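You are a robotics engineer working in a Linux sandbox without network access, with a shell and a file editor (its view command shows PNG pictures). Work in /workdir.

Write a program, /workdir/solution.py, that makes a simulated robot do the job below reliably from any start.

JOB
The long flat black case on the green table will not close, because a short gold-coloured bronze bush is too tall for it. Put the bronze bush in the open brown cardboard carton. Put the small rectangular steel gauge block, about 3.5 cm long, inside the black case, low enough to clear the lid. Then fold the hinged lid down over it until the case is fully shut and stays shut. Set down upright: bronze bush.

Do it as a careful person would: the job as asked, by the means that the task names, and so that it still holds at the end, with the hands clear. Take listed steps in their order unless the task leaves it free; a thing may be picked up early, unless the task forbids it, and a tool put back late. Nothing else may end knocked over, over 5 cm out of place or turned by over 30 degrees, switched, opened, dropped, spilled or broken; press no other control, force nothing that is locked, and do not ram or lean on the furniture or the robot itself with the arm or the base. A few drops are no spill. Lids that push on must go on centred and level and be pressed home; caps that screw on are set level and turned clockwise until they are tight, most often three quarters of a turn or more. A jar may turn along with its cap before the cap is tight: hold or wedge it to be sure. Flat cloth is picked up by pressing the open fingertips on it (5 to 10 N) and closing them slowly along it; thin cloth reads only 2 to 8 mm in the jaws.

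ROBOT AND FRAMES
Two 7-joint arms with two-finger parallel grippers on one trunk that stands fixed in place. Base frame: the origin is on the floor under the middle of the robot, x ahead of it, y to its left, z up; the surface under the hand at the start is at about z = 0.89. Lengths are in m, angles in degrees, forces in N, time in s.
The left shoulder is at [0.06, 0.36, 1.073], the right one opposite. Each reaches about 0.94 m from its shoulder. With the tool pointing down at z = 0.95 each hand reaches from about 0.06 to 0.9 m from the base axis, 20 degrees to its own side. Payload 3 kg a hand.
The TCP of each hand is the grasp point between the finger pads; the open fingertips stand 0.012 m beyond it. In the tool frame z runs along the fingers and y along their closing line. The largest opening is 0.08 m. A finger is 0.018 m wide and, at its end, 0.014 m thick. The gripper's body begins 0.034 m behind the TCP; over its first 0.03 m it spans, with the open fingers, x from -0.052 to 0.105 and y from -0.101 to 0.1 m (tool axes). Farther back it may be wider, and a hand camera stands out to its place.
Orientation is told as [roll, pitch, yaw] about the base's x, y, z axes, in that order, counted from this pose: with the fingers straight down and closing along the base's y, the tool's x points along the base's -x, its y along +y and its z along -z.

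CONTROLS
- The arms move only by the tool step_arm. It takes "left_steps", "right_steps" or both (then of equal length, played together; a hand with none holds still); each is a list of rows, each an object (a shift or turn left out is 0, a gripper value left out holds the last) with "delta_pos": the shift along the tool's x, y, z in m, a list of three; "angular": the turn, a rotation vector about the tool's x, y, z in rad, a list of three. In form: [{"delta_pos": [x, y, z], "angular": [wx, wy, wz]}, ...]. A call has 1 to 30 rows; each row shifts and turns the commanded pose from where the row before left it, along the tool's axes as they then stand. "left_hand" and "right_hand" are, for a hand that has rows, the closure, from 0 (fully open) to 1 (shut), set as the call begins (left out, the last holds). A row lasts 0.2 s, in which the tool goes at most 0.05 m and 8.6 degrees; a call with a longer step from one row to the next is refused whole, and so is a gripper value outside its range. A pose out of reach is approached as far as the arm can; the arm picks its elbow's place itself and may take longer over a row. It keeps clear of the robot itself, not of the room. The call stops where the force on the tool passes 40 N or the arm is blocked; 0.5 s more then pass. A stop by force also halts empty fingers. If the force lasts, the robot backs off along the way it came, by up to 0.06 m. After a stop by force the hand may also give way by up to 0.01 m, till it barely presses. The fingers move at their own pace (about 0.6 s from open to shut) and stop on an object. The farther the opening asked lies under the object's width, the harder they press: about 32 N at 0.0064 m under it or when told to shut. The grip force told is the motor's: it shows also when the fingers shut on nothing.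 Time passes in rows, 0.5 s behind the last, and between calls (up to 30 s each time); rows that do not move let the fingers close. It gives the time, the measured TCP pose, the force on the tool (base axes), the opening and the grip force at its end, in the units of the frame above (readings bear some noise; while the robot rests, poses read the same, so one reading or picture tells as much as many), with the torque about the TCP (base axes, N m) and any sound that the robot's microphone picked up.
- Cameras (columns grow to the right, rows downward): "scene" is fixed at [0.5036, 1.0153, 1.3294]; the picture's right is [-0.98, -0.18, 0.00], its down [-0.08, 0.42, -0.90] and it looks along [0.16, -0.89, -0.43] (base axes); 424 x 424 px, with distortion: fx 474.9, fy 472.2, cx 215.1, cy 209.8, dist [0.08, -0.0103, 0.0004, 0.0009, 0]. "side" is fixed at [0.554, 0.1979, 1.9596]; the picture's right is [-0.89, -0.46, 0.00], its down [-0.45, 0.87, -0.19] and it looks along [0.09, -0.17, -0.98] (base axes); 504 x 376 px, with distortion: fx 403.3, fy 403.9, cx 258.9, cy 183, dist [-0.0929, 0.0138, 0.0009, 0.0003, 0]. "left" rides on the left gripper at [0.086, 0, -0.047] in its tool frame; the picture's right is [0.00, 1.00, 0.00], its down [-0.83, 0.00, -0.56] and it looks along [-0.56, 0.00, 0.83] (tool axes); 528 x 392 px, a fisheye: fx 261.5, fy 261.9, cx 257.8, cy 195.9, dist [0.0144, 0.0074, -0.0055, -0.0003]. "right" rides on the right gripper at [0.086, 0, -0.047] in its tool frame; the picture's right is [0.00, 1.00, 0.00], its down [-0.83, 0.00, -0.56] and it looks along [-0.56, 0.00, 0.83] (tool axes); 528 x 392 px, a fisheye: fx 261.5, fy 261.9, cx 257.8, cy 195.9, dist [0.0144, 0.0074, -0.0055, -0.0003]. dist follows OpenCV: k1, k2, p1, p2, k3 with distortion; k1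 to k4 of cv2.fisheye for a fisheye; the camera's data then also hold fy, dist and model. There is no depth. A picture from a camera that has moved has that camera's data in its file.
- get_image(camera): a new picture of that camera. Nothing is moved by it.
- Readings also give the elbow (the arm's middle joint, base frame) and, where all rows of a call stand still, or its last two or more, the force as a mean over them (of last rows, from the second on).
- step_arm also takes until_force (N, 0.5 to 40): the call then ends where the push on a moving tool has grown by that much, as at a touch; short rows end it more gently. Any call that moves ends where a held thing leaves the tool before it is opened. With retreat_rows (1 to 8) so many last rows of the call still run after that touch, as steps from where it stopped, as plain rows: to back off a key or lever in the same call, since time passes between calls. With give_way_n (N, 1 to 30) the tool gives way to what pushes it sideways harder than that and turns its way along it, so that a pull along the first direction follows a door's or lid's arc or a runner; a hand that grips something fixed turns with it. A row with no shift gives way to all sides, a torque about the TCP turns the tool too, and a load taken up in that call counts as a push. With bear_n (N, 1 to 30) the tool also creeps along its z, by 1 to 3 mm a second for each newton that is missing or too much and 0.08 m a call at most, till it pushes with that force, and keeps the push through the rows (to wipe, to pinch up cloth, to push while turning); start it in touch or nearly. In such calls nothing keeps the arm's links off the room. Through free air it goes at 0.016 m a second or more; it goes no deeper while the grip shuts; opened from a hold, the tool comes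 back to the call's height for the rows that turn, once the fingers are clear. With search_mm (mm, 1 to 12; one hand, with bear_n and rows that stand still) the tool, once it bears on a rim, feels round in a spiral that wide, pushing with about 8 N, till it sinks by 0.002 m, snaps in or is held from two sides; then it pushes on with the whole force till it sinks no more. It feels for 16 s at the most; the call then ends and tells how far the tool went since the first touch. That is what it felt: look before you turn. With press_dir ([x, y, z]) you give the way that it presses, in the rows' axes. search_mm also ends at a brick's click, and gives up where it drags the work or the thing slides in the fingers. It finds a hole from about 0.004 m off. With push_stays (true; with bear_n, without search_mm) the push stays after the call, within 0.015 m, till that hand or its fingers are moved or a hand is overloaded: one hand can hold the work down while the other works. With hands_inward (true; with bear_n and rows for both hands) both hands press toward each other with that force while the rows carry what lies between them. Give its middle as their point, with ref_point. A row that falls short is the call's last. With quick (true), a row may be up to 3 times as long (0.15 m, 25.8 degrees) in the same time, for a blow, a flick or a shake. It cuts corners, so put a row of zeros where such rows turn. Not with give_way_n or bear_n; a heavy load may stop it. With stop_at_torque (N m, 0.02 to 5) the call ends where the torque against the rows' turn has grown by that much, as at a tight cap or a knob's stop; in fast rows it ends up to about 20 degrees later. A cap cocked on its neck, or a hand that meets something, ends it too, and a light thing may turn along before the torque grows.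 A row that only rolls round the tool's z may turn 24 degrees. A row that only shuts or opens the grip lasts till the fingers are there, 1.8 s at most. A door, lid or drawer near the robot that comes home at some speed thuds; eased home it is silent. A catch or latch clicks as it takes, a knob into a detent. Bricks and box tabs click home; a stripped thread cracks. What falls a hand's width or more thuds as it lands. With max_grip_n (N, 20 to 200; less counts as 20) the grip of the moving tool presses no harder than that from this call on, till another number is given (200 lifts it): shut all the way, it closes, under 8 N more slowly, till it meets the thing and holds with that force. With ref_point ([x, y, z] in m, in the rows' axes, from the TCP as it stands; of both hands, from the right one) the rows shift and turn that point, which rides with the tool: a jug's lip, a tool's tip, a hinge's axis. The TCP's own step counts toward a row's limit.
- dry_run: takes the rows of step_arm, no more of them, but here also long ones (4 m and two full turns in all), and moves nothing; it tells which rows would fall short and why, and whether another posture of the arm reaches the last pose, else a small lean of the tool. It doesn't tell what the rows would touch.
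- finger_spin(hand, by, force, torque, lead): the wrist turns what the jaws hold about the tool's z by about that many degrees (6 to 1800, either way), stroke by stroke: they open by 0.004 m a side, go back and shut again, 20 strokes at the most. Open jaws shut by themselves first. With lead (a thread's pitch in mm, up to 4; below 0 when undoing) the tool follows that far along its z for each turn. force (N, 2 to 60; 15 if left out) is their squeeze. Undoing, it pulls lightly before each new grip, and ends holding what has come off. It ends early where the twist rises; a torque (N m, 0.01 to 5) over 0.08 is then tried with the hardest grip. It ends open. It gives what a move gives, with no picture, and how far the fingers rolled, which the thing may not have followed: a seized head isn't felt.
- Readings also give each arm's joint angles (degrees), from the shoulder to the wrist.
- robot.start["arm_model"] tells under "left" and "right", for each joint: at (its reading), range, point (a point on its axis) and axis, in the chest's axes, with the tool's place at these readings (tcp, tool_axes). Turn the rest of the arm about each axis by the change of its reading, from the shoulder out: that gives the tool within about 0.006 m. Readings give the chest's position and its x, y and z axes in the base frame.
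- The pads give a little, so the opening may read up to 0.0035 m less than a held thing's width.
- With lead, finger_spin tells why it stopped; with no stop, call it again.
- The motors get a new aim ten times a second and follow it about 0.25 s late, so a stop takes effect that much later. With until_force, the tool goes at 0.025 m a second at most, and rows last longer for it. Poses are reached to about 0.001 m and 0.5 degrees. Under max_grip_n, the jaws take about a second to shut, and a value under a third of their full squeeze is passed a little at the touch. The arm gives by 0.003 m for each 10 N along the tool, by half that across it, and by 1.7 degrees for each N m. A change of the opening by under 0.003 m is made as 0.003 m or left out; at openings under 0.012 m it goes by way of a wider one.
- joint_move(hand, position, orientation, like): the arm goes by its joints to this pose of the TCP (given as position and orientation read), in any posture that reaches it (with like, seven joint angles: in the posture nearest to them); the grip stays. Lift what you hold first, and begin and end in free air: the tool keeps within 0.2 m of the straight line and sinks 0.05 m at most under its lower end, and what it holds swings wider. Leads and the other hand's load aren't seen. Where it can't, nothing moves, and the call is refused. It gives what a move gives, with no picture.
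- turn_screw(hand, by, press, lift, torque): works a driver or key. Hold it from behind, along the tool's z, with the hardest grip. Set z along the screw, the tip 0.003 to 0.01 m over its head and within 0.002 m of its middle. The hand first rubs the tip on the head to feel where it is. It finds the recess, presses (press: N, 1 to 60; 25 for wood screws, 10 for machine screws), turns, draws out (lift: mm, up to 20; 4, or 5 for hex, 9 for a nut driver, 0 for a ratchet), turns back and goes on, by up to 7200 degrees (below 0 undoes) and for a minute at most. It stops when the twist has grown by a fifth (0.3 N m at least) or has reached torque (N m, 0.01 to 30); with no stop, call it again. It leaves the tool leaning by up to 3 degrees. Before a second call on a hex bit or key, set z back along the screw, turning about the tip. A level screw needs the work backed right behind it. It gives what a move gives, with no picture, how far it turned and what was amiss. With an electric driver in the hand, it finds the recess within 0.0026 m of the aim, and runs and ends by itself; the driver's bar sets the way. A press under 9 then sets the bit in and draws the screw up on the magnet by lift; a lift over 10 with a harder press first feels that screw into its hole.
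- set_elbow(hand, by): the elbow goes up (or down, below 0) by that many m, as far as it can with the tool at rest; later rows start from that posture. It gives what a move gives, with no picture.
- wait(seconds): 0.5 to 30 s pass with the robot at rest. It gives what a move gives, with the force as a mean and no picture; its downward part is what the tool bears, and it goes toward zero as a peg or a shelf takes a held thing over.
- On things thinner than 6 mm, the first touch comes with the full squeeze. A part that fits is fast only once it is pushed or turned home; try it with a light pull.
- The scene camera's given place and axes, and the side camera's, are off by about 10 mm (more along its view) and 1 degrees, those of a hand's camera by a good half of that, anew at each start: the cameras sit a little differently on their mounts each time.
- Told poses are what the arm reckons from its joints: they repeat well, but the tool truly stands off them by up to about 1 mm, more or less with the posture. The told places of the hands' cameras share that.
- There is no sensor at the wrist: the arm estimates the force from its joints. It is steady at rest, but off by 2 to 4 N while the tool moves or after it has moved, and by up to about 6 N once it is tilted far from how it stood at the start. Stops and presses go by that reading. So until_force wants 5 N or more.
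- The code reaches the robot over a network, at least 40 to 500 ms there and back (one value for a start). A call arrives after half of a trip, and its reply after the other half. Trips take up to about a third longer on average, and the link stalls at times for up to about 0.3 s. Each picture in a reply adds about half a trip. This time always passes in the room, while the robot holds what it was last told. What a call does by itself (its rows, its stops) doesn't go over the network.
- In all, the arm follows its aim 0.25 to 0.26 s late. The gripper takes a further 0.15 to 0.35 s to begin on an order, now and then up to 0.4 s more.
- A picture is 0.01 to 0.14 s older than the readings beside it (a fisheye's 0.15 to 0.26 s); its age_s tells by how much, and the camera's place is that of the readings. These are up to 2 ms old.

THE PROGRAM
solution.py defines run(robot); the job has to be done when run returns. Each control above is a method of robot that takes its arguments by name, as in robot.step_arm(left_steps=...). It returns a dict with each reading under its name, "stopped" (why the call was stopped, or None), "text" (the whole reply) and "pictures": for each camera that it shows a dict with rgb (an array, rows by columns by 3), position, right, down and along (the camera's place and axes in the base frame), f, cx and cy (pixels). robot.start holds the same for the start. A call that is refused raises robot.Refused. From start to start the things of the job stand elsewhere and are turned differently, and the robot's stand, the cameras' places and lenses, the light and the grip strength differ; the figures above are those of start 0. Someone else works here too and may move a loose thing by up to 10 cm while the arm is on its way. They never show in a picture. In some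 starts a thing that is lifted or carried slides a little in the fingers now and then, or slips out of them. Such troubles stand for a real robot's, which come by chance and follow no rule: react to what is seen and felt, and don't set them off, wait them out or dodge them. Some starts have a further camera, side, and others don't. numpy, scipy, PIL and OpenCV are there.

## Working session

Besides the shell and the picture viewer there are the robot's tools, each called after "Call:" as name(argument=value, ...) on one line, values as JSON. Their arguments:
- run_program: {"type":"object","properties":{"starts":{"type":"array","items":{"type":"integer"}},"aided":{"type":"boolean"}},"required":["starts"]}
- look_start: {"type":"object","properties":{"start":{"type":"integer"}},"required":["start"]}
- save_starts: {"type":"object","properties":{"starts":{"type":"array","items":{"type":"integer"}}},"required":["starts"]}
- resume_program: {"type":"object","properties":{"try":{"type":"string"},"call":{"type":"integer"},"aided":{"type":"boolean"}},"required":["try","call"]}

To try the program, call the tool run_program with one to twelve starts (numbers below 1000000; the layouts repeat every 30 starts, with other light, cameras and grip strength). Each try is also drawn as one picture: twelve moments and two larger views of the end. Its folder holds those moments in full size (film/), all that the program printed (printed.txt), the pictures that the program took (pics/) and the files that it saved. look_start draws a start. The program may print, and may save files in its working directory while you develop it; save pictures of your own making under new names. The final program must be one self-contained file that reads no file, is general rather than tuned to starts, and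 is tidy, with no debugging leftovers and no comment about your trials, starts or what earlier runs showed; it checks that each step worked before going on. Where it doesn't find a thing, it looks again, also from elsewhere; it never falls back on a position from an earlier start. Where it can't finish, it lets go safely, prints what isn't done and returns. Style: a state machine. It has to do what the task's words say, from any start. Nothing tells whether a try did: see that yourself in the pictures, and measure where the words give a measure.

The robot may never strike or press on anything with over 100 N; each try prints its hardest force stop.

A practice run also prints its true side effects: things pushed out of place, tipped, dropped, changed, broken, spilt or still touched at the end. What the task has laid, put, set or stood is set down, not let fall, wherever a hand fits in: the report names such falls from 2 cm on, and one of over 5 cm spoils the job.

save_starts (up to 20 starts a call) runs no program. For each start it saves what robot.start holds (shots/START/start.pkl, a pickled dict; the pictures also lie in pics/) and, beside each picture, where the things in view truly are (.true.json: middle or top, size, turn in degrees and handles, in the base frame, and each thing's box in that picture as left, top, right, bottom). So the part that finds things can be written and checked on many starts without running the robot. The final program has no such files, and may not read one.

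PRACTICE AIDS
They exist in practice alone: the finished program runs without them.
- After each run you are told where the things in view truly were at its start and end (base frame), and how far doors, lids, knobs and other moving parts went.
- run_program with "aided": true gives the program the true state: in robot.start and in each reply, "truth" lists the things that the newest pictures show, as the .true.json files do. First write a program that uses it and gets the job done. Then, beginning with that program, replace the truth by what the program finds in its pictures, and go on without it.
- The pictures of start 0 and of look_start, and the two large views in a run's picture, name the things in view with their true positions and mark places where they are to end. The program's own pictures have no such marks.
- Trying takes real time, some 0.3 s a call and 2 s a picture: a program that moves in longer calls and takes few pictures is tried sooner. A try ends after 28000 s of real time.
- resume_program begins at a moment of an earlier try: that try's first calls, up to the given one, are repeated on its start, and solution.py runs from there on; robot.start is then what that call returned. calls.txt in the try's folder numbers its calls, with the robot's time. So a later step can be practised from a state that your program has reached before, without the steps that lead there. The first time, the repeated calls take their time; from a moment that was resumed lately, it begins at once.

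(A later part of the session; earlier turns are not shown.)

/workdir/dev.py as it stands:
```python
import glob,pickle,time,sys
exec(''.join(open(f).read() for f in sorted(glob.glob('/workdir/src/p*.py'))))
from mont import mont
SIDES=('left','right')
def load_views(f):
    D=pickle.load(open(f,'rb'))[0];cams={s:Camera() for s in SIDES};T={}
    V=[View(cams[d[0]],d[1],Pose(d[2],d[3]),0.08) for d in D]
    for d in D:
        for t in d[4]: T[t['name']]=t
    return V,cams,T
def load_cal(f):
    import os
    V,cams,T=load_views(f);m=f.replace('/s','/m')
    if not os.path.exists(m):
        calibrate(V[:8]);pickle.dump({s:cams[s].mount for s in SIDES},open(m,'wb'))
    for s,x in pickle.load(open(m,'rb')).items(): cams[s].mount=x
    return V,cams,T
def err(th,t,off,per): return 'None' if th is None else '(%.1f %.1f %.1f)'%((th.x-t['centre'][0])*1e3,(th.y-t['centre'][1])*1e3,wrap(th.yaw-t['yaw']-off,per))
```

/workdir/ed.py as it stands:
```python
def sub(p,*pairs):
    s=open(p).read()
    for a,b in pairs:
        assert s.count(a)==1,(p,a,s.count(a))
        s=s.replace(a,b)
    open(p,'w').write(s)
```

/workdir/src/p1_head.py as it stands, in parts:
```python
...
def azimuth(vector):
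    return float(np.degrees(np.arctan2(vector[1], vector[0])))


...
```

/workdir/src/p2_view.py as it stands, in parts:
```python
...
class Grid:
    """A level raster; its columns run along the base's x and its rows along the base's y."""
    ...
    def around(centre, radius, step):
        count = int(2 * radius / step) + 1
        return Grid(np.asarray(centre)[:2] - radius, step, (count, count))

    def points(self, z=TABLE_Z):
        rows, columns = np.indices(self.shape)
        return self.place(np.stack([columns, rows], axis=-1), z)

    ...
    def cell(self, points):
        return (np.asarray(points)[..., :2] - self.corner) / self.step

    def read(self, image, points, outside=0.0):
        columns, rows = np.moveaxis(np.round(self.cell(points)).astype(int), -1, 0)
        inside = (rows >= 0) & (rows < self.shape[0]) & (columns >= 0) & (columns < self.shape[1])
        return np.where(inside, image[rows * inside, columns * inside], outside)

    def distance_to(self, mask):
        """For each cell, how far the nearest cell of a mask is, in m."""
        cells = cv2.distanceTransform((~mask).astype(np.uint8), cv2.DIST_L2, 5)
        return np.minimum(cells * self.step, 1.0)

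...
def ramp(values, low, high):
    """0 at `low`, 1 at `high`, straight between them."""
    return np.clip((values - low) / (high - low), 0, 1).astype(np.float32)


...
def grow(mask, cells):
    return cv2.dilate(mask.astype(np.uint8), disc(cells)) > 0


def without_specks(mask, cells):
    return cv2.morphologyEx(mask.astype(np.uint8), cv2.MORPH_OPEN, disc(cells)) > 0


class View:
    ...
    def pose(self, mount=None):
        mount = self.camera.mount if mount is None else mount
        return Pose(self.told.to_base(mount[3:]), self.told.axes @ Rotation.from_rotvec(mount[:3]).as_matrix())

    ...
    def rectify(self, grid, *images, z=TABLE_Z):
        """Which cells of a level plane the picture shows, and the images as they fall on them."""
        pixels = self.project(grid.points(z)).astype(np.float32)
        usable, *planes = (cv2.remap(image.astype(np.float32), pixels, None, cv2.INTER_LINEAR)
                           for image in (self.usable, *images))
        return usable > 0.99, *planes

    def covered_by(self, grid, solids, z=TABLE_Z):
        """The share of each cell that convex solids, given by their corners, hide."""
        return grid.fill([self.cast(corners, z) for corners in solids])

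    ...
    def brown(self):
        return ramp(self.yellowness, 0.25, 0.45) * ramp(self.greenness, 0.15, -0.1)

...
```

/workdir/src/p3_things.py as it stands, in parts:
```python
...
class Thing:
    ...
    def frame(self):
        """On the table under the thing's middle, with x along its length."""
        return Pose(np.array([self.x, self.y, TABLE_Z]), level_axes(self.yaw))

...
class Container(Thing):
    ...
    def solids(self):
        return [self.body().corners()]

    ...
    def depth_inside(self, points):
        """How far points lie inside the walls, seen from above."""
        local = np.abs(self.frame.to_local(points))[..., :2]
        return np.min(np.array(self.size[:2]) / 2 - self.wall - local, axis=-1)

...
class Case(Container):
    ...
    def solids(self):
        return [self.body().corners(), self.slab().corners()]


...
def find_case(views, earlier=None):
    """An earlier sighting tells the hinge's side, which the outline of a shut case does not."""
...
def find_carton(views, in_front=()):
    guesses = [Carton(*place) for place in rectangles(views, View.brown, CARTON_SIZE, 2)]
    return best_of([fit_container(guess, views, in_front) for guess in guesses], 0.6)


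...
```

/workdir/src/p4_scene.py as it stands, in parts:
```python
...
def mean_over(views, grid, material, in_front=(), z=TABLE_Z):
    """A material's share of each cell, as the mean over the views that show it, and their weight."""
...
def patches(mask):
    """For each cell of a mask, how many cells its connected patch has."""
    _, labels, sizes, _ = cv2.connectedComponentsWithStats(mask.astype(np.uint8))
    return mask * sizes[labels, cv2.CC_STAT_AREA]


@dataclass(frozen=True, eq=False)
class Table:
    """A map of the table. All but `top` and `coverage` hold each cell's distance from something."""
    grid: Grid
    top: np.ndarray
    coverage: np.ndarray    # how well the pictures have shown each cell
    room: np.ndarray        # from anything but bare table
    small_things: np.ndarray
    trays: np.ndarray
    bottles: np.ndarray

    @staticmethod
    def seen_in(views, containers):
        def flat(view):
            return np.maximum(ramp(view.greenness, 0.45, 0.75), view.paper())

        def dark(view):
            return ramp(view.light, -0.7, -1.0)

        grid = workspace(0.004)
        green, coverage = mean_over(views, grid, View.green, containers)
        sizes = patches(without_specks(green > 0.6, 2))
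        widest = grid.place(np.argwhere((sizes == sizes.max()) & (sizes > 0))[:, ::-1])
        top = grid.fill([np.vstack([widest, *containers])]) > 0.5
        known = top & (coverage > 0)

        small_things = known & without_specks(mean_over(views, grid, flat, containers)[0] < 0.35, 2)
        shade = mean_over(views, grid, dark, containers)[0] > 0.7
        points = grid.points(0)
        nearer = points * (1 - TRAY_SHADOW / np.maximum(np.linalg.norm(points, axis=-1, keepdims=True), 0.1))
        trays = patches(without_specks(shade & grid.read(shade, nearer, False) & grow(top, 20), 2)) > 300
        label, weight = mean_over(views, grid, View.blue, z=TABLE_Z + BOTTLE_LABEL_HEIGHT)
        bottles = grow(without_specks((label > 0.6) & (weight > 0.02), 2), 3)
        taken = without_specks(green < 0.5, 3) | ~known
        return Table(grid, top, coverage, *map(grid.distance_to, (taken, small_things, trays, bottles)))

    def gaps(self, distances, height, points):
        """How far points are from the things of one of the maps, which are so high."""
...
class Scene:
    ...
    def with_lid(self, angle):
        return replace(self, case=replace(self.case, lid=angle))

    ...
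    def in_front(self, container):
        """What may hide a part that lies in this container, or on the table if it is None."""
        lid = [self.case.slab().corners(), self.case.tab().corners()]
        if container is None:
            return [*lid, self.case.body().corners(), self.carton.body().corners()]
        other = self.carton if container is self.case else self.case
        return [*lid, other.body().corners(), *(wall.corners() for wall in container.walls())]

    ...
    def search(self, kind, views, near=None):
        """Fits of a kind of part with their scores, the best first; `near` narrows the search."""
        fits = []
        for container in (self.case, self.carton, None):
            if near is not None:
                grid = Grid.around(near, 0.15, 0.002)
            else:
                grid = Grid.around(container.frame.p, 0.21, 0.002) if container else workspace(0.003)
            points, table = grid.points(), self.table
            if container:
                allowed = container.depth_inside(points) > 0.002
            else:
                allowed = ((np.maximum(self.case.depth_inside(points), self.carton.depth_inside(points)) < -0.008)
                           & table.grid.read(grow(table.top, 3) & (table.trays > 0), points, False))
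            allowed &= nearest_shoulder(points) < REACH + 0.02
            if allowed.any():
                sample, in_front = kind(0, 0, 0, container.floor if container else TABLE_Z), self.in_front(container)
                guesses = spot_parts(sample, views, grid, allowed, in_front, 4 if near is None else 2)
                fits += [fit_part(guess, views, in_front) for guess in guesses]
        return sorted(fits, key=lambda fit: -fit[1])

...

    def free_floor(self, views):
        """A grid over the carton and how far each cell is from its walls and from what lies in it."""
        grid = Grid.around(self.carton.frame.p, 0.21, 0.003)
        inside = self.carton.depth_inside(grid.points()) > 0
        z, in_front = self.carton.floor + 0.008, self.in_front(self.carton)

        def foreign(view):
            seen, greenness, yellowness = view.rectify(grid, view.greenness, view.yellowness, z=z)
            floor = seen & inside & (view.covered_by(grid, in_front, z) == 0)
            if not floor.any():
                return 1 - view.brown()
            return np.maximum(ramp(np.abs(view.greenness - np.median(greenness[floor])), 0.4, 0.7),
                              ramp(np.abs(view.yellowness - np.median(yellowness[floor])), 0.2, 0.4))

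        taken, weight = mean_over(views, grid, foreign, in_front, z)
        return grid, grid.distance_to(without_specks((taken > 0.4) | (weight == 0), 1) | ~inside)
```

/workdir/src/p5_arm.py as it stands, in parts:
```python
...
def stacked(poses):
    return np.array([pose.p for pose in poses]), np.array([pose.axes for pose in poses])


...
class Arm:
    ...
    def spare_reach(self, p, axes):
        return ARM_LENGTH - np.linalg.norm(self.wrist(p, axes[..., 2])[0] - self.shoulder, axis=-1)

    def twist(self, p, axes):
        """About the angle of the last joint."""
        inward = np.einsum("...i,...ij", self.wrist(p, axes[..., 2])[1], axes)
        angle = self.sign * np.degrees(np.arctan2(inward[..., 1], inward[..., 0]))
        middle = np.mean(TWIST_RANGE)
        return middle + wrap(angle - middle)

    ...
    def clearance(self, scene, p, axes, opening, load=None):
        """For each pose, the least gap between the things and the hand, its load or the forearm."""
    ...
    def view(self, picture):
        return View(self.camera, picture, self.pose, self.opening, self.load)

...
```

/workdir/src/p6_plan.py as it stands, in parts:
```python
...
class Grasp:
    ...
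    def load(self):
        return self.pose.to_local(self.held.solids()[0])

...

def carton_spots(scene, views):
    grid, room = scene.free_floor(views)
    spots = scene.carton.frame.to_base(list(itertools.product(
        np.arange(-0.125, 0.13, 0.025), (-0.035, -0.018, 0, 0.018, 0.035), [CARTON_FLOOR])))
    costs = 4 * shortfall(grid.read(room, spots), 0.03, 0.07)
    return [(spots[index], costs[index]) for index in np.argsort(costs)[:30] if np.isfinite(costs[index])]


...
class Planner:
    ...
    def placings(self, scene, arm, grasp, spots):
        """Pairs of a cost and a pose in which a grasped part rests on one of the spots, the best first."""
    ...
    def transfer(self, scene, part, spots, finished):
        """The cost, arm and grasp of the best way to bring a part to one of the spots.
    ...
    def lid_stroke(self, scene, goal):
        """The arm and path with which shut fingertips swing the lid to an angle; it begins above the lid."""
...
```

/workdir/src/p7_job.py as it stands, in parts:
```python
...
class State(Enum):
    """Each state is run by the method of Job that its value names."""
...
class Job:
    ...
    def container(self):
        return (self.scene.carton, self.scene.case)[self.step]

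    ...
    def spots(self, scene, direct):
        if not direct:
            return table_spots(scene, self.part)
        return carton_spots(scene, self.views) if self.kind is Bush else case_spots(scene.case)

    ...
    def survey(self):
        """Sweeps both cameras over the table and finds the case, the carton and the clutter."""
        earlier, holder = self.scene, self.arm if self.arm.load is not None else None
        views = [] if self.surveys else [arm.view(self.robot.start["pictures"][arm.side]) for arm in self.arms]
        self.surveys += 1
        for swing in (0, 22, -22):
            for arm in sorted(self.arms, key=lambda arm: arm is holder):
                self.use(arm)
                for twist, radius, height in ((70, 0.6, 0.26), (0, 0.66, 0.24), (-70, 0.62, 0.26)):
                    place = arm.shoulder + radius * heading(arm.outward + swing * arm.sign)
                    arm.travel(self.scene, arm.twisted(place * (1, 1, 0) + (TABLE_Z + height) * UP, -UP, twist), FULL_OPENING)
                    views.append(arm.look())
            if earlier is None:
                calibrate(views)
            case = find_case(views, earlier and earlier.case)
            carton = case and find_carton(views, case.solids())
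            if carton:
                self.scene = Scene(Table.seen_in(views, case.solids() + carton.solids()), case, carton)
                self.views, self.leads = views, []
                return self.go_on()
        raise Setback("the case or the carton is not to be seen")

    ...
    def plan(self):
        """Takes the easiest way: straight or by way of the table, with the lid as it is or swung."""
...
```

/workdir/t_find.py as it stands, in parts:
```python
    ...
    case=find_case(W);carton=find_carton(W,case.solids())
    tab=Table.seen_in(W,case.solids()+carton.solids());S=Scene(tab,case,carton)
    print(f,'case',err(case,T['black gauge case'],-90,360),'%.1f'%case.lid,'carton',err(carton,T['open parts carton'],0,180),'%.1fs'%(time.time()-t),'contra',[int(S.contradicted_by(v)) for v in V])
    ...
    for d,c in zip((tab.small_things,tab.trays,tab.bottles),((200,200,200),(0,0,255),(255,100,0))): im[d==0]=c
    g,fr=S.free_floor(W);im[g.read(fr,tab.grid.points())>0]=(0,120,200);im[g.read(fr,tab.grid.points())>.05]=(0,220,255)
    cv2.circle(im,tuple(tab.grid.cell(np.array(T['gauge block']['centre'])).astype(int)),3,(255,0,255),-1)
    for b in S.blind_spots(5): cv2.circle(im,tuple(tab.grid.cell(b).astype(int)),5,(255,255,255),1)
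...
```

View /workdir/pics/a.png

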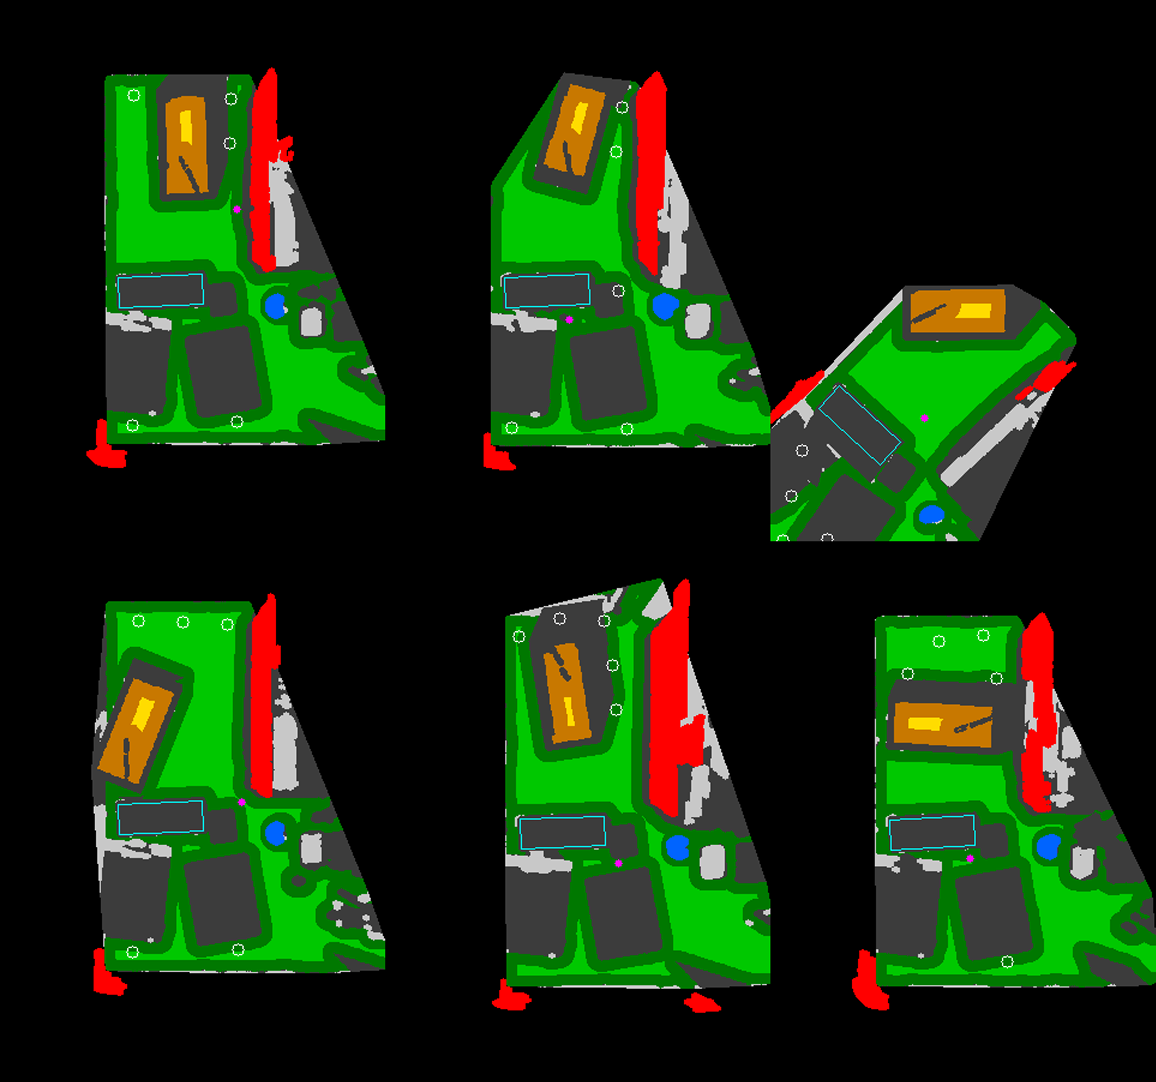

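```bash
cd /workdir && python3 - <<'E'
from ed import sub
sub('src/p4_scene.py',
("""        trays = patches(without_specks(shade & grid.read(shade, nearer, False) & grow(top, 20), 2)) > 300
""","""        trays = patches(without_specks(grid.read(shade & top, nearer, False) & (green < 0.5), 2)) > 400
"""),
("""@dataclass(frozen=True, eq=False)
class Scene:
    table: Table
    case: Case
    carton: Carton
""","""@dataclass(frozen=True, eq=False)
class Floor:
    \"\"\"A map of the carton's floor.\"\"\"
    grid: Grid
    room: np.ndarray            # each cell's distance from the walls and from what lies in the carton
    long_things: np.ndarray     # the cells at things that are far longer than a part

    @staticmethod
    def seen_in(views, carton, in_front):
        grid, z = Grid.around(carton.frame.p, 0.21, 0.003), carton.floor + 0.008
        inside = carton.depth_inside(grid.points()) > 0

        def foreign(view):
            seen, greenness, yellowness = view.rectify(grid, view.greenness, view.yellowness, z=z)
            floor = seen & inside & (view.covered_by(grid, in_front, z) == 0)
            if not floor.any():
                return 1 - view.brown()
            return np.maximum(ramp(np.abs(view.greenness - np.median(greenness[floor])), 0.4, 0.7),
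                              ramp(np.abs(view.yellowness - np.median(yellowness[floor])), 0.2, 0.4))

        share, weight = mean_over(views, grid, foreign, in_front, z)
        taken = without_specks((share > 0.4) & inside, 1)
        long_things = patches(grow(taken, 4)) * grid.step ** 2 > 0.0035
        return Floor(grid, grid.distance_to(taken | (weight == 0) | ~inside), long_things)


@dataclass(frozen=True, eq=False)
class Scene:
    case: Case
    carton: Carton
    table: Table = None
    floor: Floor = None

    def mapped(self, views):
        return replace(self, table=Table.seen_in(views, self.case.solids() + self.carton.solids()),
                       floor=Floor.seen_in(views, self.carton, self.in_front(self.carton)))
"""),
("""                allowed = container.depth_inside(points) > 0.002
""","""                allowed = (container.depth_inside(points) > 0.002) & ~floor.grid.read(floor.long_things, points, False)
"""),
("points, table = grid.points(), self.table\n","points, table, floor = grid.points(), self.table, self.floor\n"))
s=open('src/p4_scene.py').read();s=s[:s.index("\n    def free_floor")];open('src/p4_scene.py','w').write(s)
sub('src/p6_plan.py',("""def carton_spots(scene, views):
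    grid, room = scene.free_floor(views)
""","def carton_spots(scene):\n"),("grid.read(room, spots), 0.03","scene.floor.grid.read(scene.floor.room, spots), 0.03"))
sub('src/p7_job.py',("carton_spots(scene, self.views)","carton_spots(scene)"),
("Scene(Table.seen_in(views, case.solids() + carton.solids()), case, carton)","Scene(case, carton).mapped(views)"))
sub('t_find.py',("tab=Table.seen_in(W,case.solids()+carton.solids());S=Scene(tab,case,carton)","S=Scene(case,carton).mapped(W);tab=S.table"),
("g,fr=S.free_floor(W);","g,fr=S.floor.grid,S.floor.room;"),("    cv2.circle(im,tuple(tab.grid.cell(np","    im[g.read(S.floor.long_things,tab.grid.points(),False)]//=2\n    cv2.circle(im,tuple(tab.grid.cell(np"))
E
python3 t_find.py | cut -c1-170
cat > t_plan.py <<'E'
from dev import *
class Fake:
    Refused=ValueError
    def __init__(s,st): s.start=st
def describe(g): return 'lean %.0f->%.0f closing %.0f z %.3f open %.3f cost %.2f'%(np.degrees(np.arcsin(-g.pose.axes[2,0])),g.lean,azimuth(g.pose.axes[:,1]),g.pose.p[2],g.opening,g.cost)
if __name__=='__main__':
  for f in (sys.argv[1:] or sorted(glob.glob('data/s*.pkl'))):
    V,cams,T=load_cal(f);W=V[:8];J=Job(Fake(pickle.load(open(f,'rb'))[1]))
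    case=find_case(W);J.scene=Scene(case,find_carton(W,case.solids())).mapped(W);J.use=lambda a:setattr(J,'arm',a)
    print(f)
    for J.step in (0,1):
        J.part=J.scene.search(J.kind,W)[0][0];t=time.time();st=J.plan()
        if st is State.END: continue
        S=J.scene.with_lid(J.lid_goal);c,a,g=J.planner.transfer(S,J.part,J.spots(S,J.direct),J.direct)
        pl=J.planner.placings(S,a,g,J.spots(S,J.direct))[0]
        print('  ',st.name,'direct',J.direct,'lid %.0f'%J.lid_goal,a.side,describe(g),'total %.2f'%c,'%.1fs'%(time.time()-t),'skew %.0f'%(g.held.yaw-J.part.yaw))
        for P,l in ((g.pose,None),(pl[1],g.corners)):
            p,A=stacked([P]);print('        ',P.p.round(3),'closing %.0f'%azimuth(P.axes[:,1]),'gap %.3f reach %.3f twist %.0f'%(a.clearance(S,p,A,g.opening,l)[0],a.spare_reach(p,A)[0],a.twist(p,A)[0]))
    a,path=J.planner.lid_stroke(J.scene,12);print('   lid',a.side,path[1].p.round(3),azimuth(path[1].axes[:,1]))
E
python3 t_plan.py
```

```text
data/s0.pkl case (-3.5 -1.5 0.0) 102.8 carton (-2.0 4.0 -0.9) 2.1s contra [0, 0, 0, 0, 0, 0, 0, 0, 0, 0, 0]
     bush *(1.5 0.4 -66.2) h0.025 0.88, *(0.9 1.0 -73.8) h0.025 0.81, [0.73 0.35 Cart] 0.52, [0.77 0.25 Cart] 0.47 3.7s
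    block *(0.5 0.8 1.0) h0.014 0.77, [0.65 0.36 None] 0.34, [0.53 0.39 None] 0.27, [0.51 -0.03 None] 0.23 1.6s
    block *(-1.0 1.1 1.0) h0.014 0.83, [0.96 0.36 None] 0.28 0.2s
data/s1.pkl case (-0.5 -2.0 -0.8) 105.0 carton (-1.0 4.5 -0.2) 1.9s contra [0, 0, 0, 0, 0, 0, 0, 0, 0, 0, 0]
     bush *(1.5 -2.9 -67.5) h0.025 0.87, *(1.4 -2.4 -67.5) h0.025 0.86, [0.72 0.40 Cart] 0.67, [0.64 0.31 Cart] 0.27 2.3s
    block *(0.0 -1.0 0.5) h0.014 0.78, [0.52 0.30 None] 0.40, [0.92 -0.18 None] 0.34, [0.64 -0.09 Case] 0.28 1.8s
    block *(-0.1 -1.0 0.5) h0.014 0.85, [0.66 -0.08 Case] 0.26, [0.67 -0.03 Case] 0.20, [0.71 -0.01 None] 0.00 0.2s
data/s11.pkl case (-2.0 -0.5 -0.4) 99.4 carton (3.0 2.0 -0.4) 1.9s contra [0, 0, 0, 0, 0, 0, 0, 0, 0, 0, 0]
     bush *(0.4 0.8 -25.0) h0.025 0.86, [0.69 -0.12 Cart] 0.51, [0.69 -0.12 Cart] 0.51, [0.56 -0.07 None] 0.37 4.2s
    block *(0.7 0.4 1.0) h0.014 0.82, [0.68 -0.81 None] 0.33, [0.42 -0.51 Case] 0.05, [0.32 -0.47 Case] 0.00 1.3s
    block *(0.4 0.9 1.0) h0.014 0.80, [0.75 -0.65 None] 0.19, [0.48 -0.61 Case] 0.00 0.2s
data/s12.pkl case (-4.0 -1.5 -0.4) 103.5 carton (-2.5 -2.5 0.2) 1.8s contra [0, 0, 0, 0, 0, 0, 0, 0, 0, 0, 0]
     bush *(1.4 -1.8 -70.0) h0.025 0.87, *(0.7 -0.0 -62.5) h0.025 0.83, [0.44 0.14 Cart] 0.49, [0.66 0.41 Cart] 0.00 2.1s
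    block *(-0.6 -0.9 -1.2) h0.014 0.77, [0.96 -0.04 None] 0.27, [0.66 -0.05 Case] 0.14, [0.65 0.02 Case] 0.09 1.4s
    block *(-0.5 0.6 0.0) h0.014 0.74, [0.92 -0.12 None] 0.25, [0.78 -0.04 Case] 0.00 0.3s
data/s16.pkl case (1.5 -2.5 -0.8) 103.5 carton (-2.0 3.0 -1.2) 2.0s contra [0, 0, 0, 0, 0, 0, 0, 0, 0, 0, 0]
     bush *(0.4 -2.6 -57.5) h0.025 0.88, *(0.3 -2.5 -81.2) h0.025 0.88, [0.72 0.45 Cart] 0.51, [0.72 0.45 Cart] 0.41 2.4s
    block *(-1.3 -0.0 -1.2) h0.014 0.65, [0.82 -0.12 None] 0.38, [0.76 -0.43 None] 0.36, [0.85 -0.53 None] 0.25 1.5s
    block *(-1.3 -0.6 -1.2) h0.014 0.60, [0.81 -0.12 None] 0.29, [0.83 -0.05 Case] 0.00 0.2s
data/s7.pkl case (2.0 -2.0 0.0) 102.8 carton (1.5 2.0 0.0) 1.9s contra [0, 0, 0, 0, 0, 0, 0, 0, 0, 0, 0]
     bush *(1.1 0.4 -82.5) h0.025 0.84, *(1.3 -0.1 -75.0) h0.025 0.84, [0.74 0.27 Cart] 0.35, [0.45 -0.14 None] 0.21 2.8s
    block *(0.6 -0.0 -0.5) h0.014 0.70, [0.95 0.32 None] 0.41, [0.95 0.34 None] 0.38, [0.95 0.34 None] 0.38 2.0s
    block *(1.4 -0.1 2.0) h0.014 0.70, *(1.3 0.3 2.0) h0.014 0.70, [0.66 -0.07 Case] 0.35, [0.78 -0.10 Case] 0.00 0.3s
data/s0.pkl
   GRASP direct True lid 103 left lean 14->14 closing 0 z 0.914 open 0.047 cost 0.22 total 1.12 4.7s skew 0
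         [ 0.661 -0.065  0.914] closing 0 gap 0.026 reach 0.098 twist -58
         [0.721 0.448 0.913] closing 87 gap 0.016 reach 0.187 twist -12
   GRASP direct True lid 103 left lean 25->25 closing 86 z 0.908 open 0.040 cost 0.75 total 1.05 0.5s skew 16
         [0.909 0.205 0.908] closing 86 gap 0.013 reach 0.023 twist 8
         [ 0.656 -0.067  0.912] closing 3 gap 0.017 reach 0.124 twist -59
   lid right [ 0.661 -0.18   0.983] -177.00000000000003
data/s1.pkl
   GRASP direct True lid 105 left lean 0->0 closing 20 z 0.920 open 0.047 cost 0.56 total 1.17 4.4s skew 0
         [ 0.661 -0.068  0.92 ] closing 20 gap 0.012 reach 0.068 twist -35
         [0.77  0.534 0.919] closing -70 gap 0.012 reach 0.075 twist -174
   SWING_LID direct True lid 85 right lean 25->25 closing 162 z 0.908 open 0.051 cost 1.51 total 2.08 2.8s skew 24
         [ 0.729 -0.168  0.908] closing 162 gap 0.012 reach 0.156 twist -63
         [ 0.658 -0.059  0.912] closing 26 gap 0.013 reach 0.130 twist 96
   lid right [ 0.663 -0.183  0.981] -177.75
data/s11.pkl
   GRASP direct True lid 99 right lean 14->14 closing -20 z 0.914 open 0.047 cost 0.22 total 1.18 2.3s skew 0
         [ 0.42  -0.512  0.914] closing -20 gap 0.017 reach 0.412 twist 93
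         [ 0.773 -0.119  0.913] closing 6 gap 0.016 reach 0.040 twist 106
   GRASP direct True lid 99 right lean 18->18 closing -150 z 0.907 open 0.031 cost 0.16 total 0.27 2.3s skew 0
         [ 0.633 -0.492  0.907] closing -150 gap 0.026 reach 0.170 twist -135
         [ 0.418 -0.514  0.911] closing -18 gap 0.014 reach 0.416 twist 93
   lid right [ 0.344 -0.595  0.986] 137.62500000000003
data/s12.pkl
   GRASP direct True lid 104 left lean 14->14 closing 0 z 0.914 open 0.047 cost 0.22 total 0.73 2.7s skew 0
         [ 0.66  -0.017  0.914] closing 0 gap 0.025 reach 0.123 twist -61
         [0.572 0.322 0.913] closing 63 gap 0.016 reach 0.337 twist -26
   GRASP direct False lid 104 left lean -46->-46 closing -113 z 0.908 open 0.066 cost 5.24 total 9.42 1.3s skew 48
         [0.921 0.039 0.908] closing -113 gap 0.005 reach 0.006 twist -185
         [0.767 0.183 0.908] closing 159 gap 0.012 reach 0.042 twist 76
   lid right [ 0.66  -0.131  0.983] -177.375
data/s16.pkl
   GRASP direct True lid 104 left lean 14->14 closing 0 z 0.914 open 0.047 cost 0.22 total 1.43 2.8s skew 0
         [ 0.709 -0.068  0.914] closing 0 gap 0.025 reach 0.055 twist -60
         [0.742 0.356 0.913] closing -82 gap 0.017 reach 0.070 twist -172
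   GRASP direct True lid 104 right lean -41->-41 closing -18 z 0.908 open 0.066 cost 5.03 total 6.43 2.2s skew 48
         [ 0.889 -0.174  0.908] closing -18 gap 0.018 reach 0.015 twist 107
         [ 0.716 -0.062  0.912] closing -178 gap 0.015 reach 0.019 twist -65
   lid right [ 0.715 -0.182  0.983] -177.75
data/s7.pkl
   GRASP direct True lid 103 left lean 14->14 closing 0 z 0.914 open 0.047 cost 0.22 total 0.88 4.5s skew 0
         [ 0.66  -0.065  0.914] closing 0 gap 0.027 reach 0.099 twist -58
         [0.647 0.278 0.913] closing 171 gap 0.016 reach 0.212 twist 93
   SWING_LID direct True lid 85 right lean 25->25 closing -173 z 0.908 open 0.031 cost 0.51 total 0.93 1.7s skew 0
         [ 0.786 -0.161  0.908] closing -173 gap 0.013 reach 0.061 twist -88
         [ 0.657 -0.06   0.912] closing 27 gap 0.015 reach 0.133 twist 96
   lid right [ 0.667 -0.181  0.983] -177.00000000000003
```

View /workdir/pics/a.png

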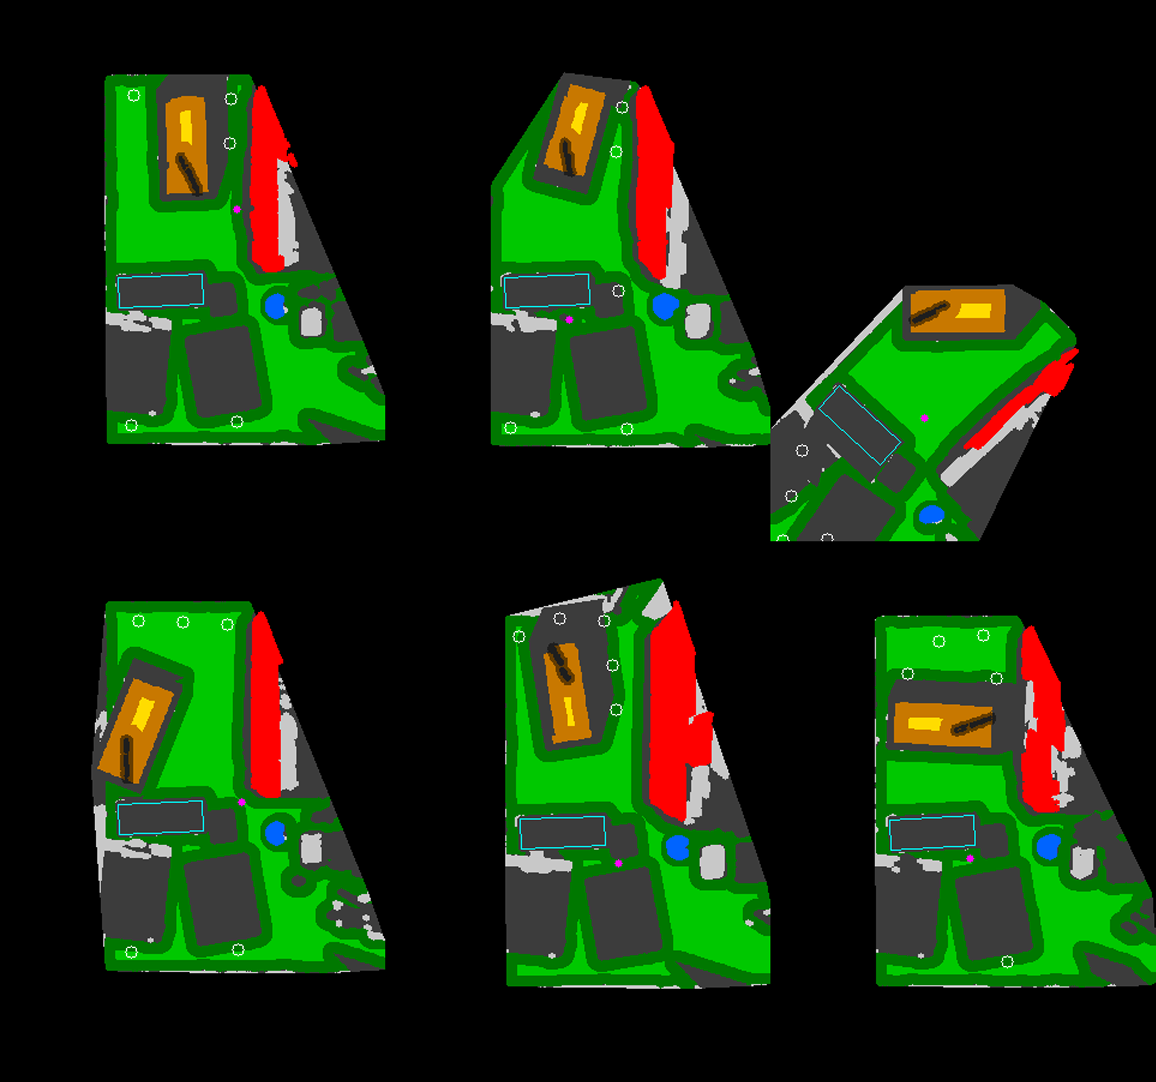

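```bash
cd /workdir && cat > devlog.py <<'E'


# ---- dev
import pickle,time
_LOG=[];_out=open('log.txt','w');_T={};_t=[0]
def _p(*a): print(*a,file=_out,flush=True)
class _R:
    def __init__(s,r): s.r=r;s.start=r.start;s.Refused=r.Refused;s.note(r.start)
    def note(s,x):
        for t in x.get('truth') or []: _T[t['name']]=t
        return x
    def get_image(s,**k): return s.note(s.r.get_image(**k))
    def step_arm(s,**k):
        x=s.r.step_arm(**k);h='left' if 'left_steps' in k else 'right';_t[0]=x['t']
        _p('      t%.1f'%x['t'],h[0],len(k[h+'_steps']),x[h+'_position'],x[h+'_orientation'],'F',x[h+'_ft_force'],'w',x[h+'_gripper_width'],'j7',x[h+'_joint angles'][6],(x['stopped'] or '')[:150],x.get('heard',''))
        return x
_view=Arm.view
def _v(self,pic):
    _LOG.append(dict(side=self.side,pic=pic,p=self.pose.p,axes=self.pose.axes,opening=self.opening,load=self.load,truth=dict(_T),state=_S[0],step=_J[0].step if _J else 0))
    _p('    picture',len(_LOG)-1);return _view(self,pic)
Arm.view=_v;_S=['start'];_J=[]
def _d(q): return 'None' if q is None else type(q).__name__+str([round(float(v),4) for v in q.__dict__.values()])
_search=Scene.search
def _s(self,kind,views,near=None):
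    f=_search(self,kind,views,near);_p('    search',[(_d(q),round(s,2)) for q,s in f[:3]]);return f
Scene.search=_s
def _wrap(name):
    f=getattr(Job,name)
    def g(self):
        _S[0]=name;_p(name.upper(),'step',self.step);t=time.process_time()
        if name=='grasp':
            G=self.grip;_p('    grip',self.arm.side,G.pose.p.round(4),'closing %.0f lean %.0f open %.3f skew %.0f cost %.2f direct %s'%(azimuth(G.pose.axes[:,1]),G.lean,G.opening,G.held.yaw-self.part.yaw,G.cost,self.direct))
        try: r=f(self)
        except Exception as e: _p('    !!',repr(e));raise
        if name=='survey': _p('   ',_d(self.scene.case),_d(self.scene.carton))
        if name in('inspect','check_lid','survey','swing_lid'): _p('    truth',[(n[-6:],t.get('now',t['centre']),t.get('yaw'),t.get('tilt')) for n,t in _T.items() if n in('bronze bush','gauge block','gauge case lid','black gauge case','open parts carton')])
        _p('    cpu %.1f'%(time.process_time()-t));return r
    setattr(Job,name,g)
for _s_ in State: _wrap(_s_.value)
_fit=fit_part
def fit_part(g,v,i,any_posture=True):
    r=_fit(g,v,i,any_posture)
    if not any_posture: _p('    confirm',_d(r[0]),round(r[1],2))
    return r
def run(robot):
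    J=Job(_R(robot));_J.append(J)
    try: J.run()
    finally:
        print('t',_t[0],'pictures',len(_LOG),'surveys',J.surveys)
        pickle.dump(dict(views=_LOG,mounts={a.side:a.camera.mount for a in J.arms},start={k:v for k,v in robot.start.items() if k!='pictures'}),open('data.pkl','wb'))
E
cat > build.sh <<'E'
#!/bin/bash
cd /workdir; cat src/p*.py > solution.py
if [ "$1" != final ]; then cat devlog.py >> solution.py; fi
if [ -n "$2" ]; then cat $2 >> solution.py; fi
python3 -m py_compile solution.py && wc -l solution.py
E
chmod +x build.sh; ./build.sh
```

```text
1590 solution.py
```

Call:
run_program(starts=[0], aided=true)

```text
start 0: the program ran to its end; ended at 223 s after 76 calls; force stops 0; side effects: none; picture: runs/006_start0/film.png
truly, at the start (base frame, m): bronze bush middle [0.659, -0.065, 0.906], turned 90.0 degrees; parts carton top [0.742, 0.42, 0.893], turned 93.0 degrees; gauge block middle [0.909, 0.204, 0.897], turned -111.0 degrees; gauge case top [0.659, -0.065, 0.894], turned 93.0 degrees; gauge case lid middle [0.664, -0.134, 0.955], turned to 105.0 degrees (shut 0.0, open 105.0); red clipboard clip middle [0.573, -0.182, 0.901], turned to -0.0 degrees (shut 0.0, open 28.0); red clipboard middle [0.559, -0.312, 0.896], turned 84.0 degrees; job list sheet middle [0.559, -0.325, 0.893], its own corners [[0.441, -0.449, 0.893], [0.65, -0.47, 0.893], [0.677, -0.201, 0.893], [0.468, -0.181, 0.893]], 100% lying open; black gauge case middle [0.659, -0.065, 0.899], turned 93.0 degrees; marker pen middle [0.751, 0.321, 0.902], turned 116.0 degrees; open parts carton middle [0.742, 0.42, 0.92], turned 93.0 degrees; packing list sheet middle [0.861, -0.341, 0.89], its own corners [[0.943, -0.185, 0.89], [0.73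, -0.223, 0.891], [0.778, -0.497, 0.89], [0.991, -0.46, 0.89]], 100% lying open
truly, at the end (base frame, m): bronze bush middle [0.72, 0.447, 0.905], turned 177.0 degrees; parts carton top [0.742, 0.42, 0.893], turned 93.0 degrees; gauge block middle [0.655, -0.067, 0.901], turned 159.0 degrees; gauge case top [0.659, -0.065, 0.894], turned 93.0 degrees; gauge case lid middle [0.661, -0.065, 0.914], turned to -0.0 degrees (shut 0.0, open 105.0); job list sheet middle [0.559, -0.325, 0.893], its own corners [[0.441, -0.449, 0.893], [0.65, -0.47, 0.893], [0.677, -0.201, 0.893], [0.468, -0.181, 0.893]], 100% lying open; red clipboard middle [0.559, -0.312, 0.896], turned 84.0 degrees
truly, parts that move: gauge case lid turns from 0 (shut) to 105 (open) degrees: 105 at the start, -0 to 105 on the way, -0 at the end; red clipboard clip turns from 0 (shut) to 28 (open) degrees: -0 at the start, -0 to -0 on the way, -0 at the end
grasp: the hand was stopped on its way
The job is done.
t 222.6 pictures 25 surveys 1
```

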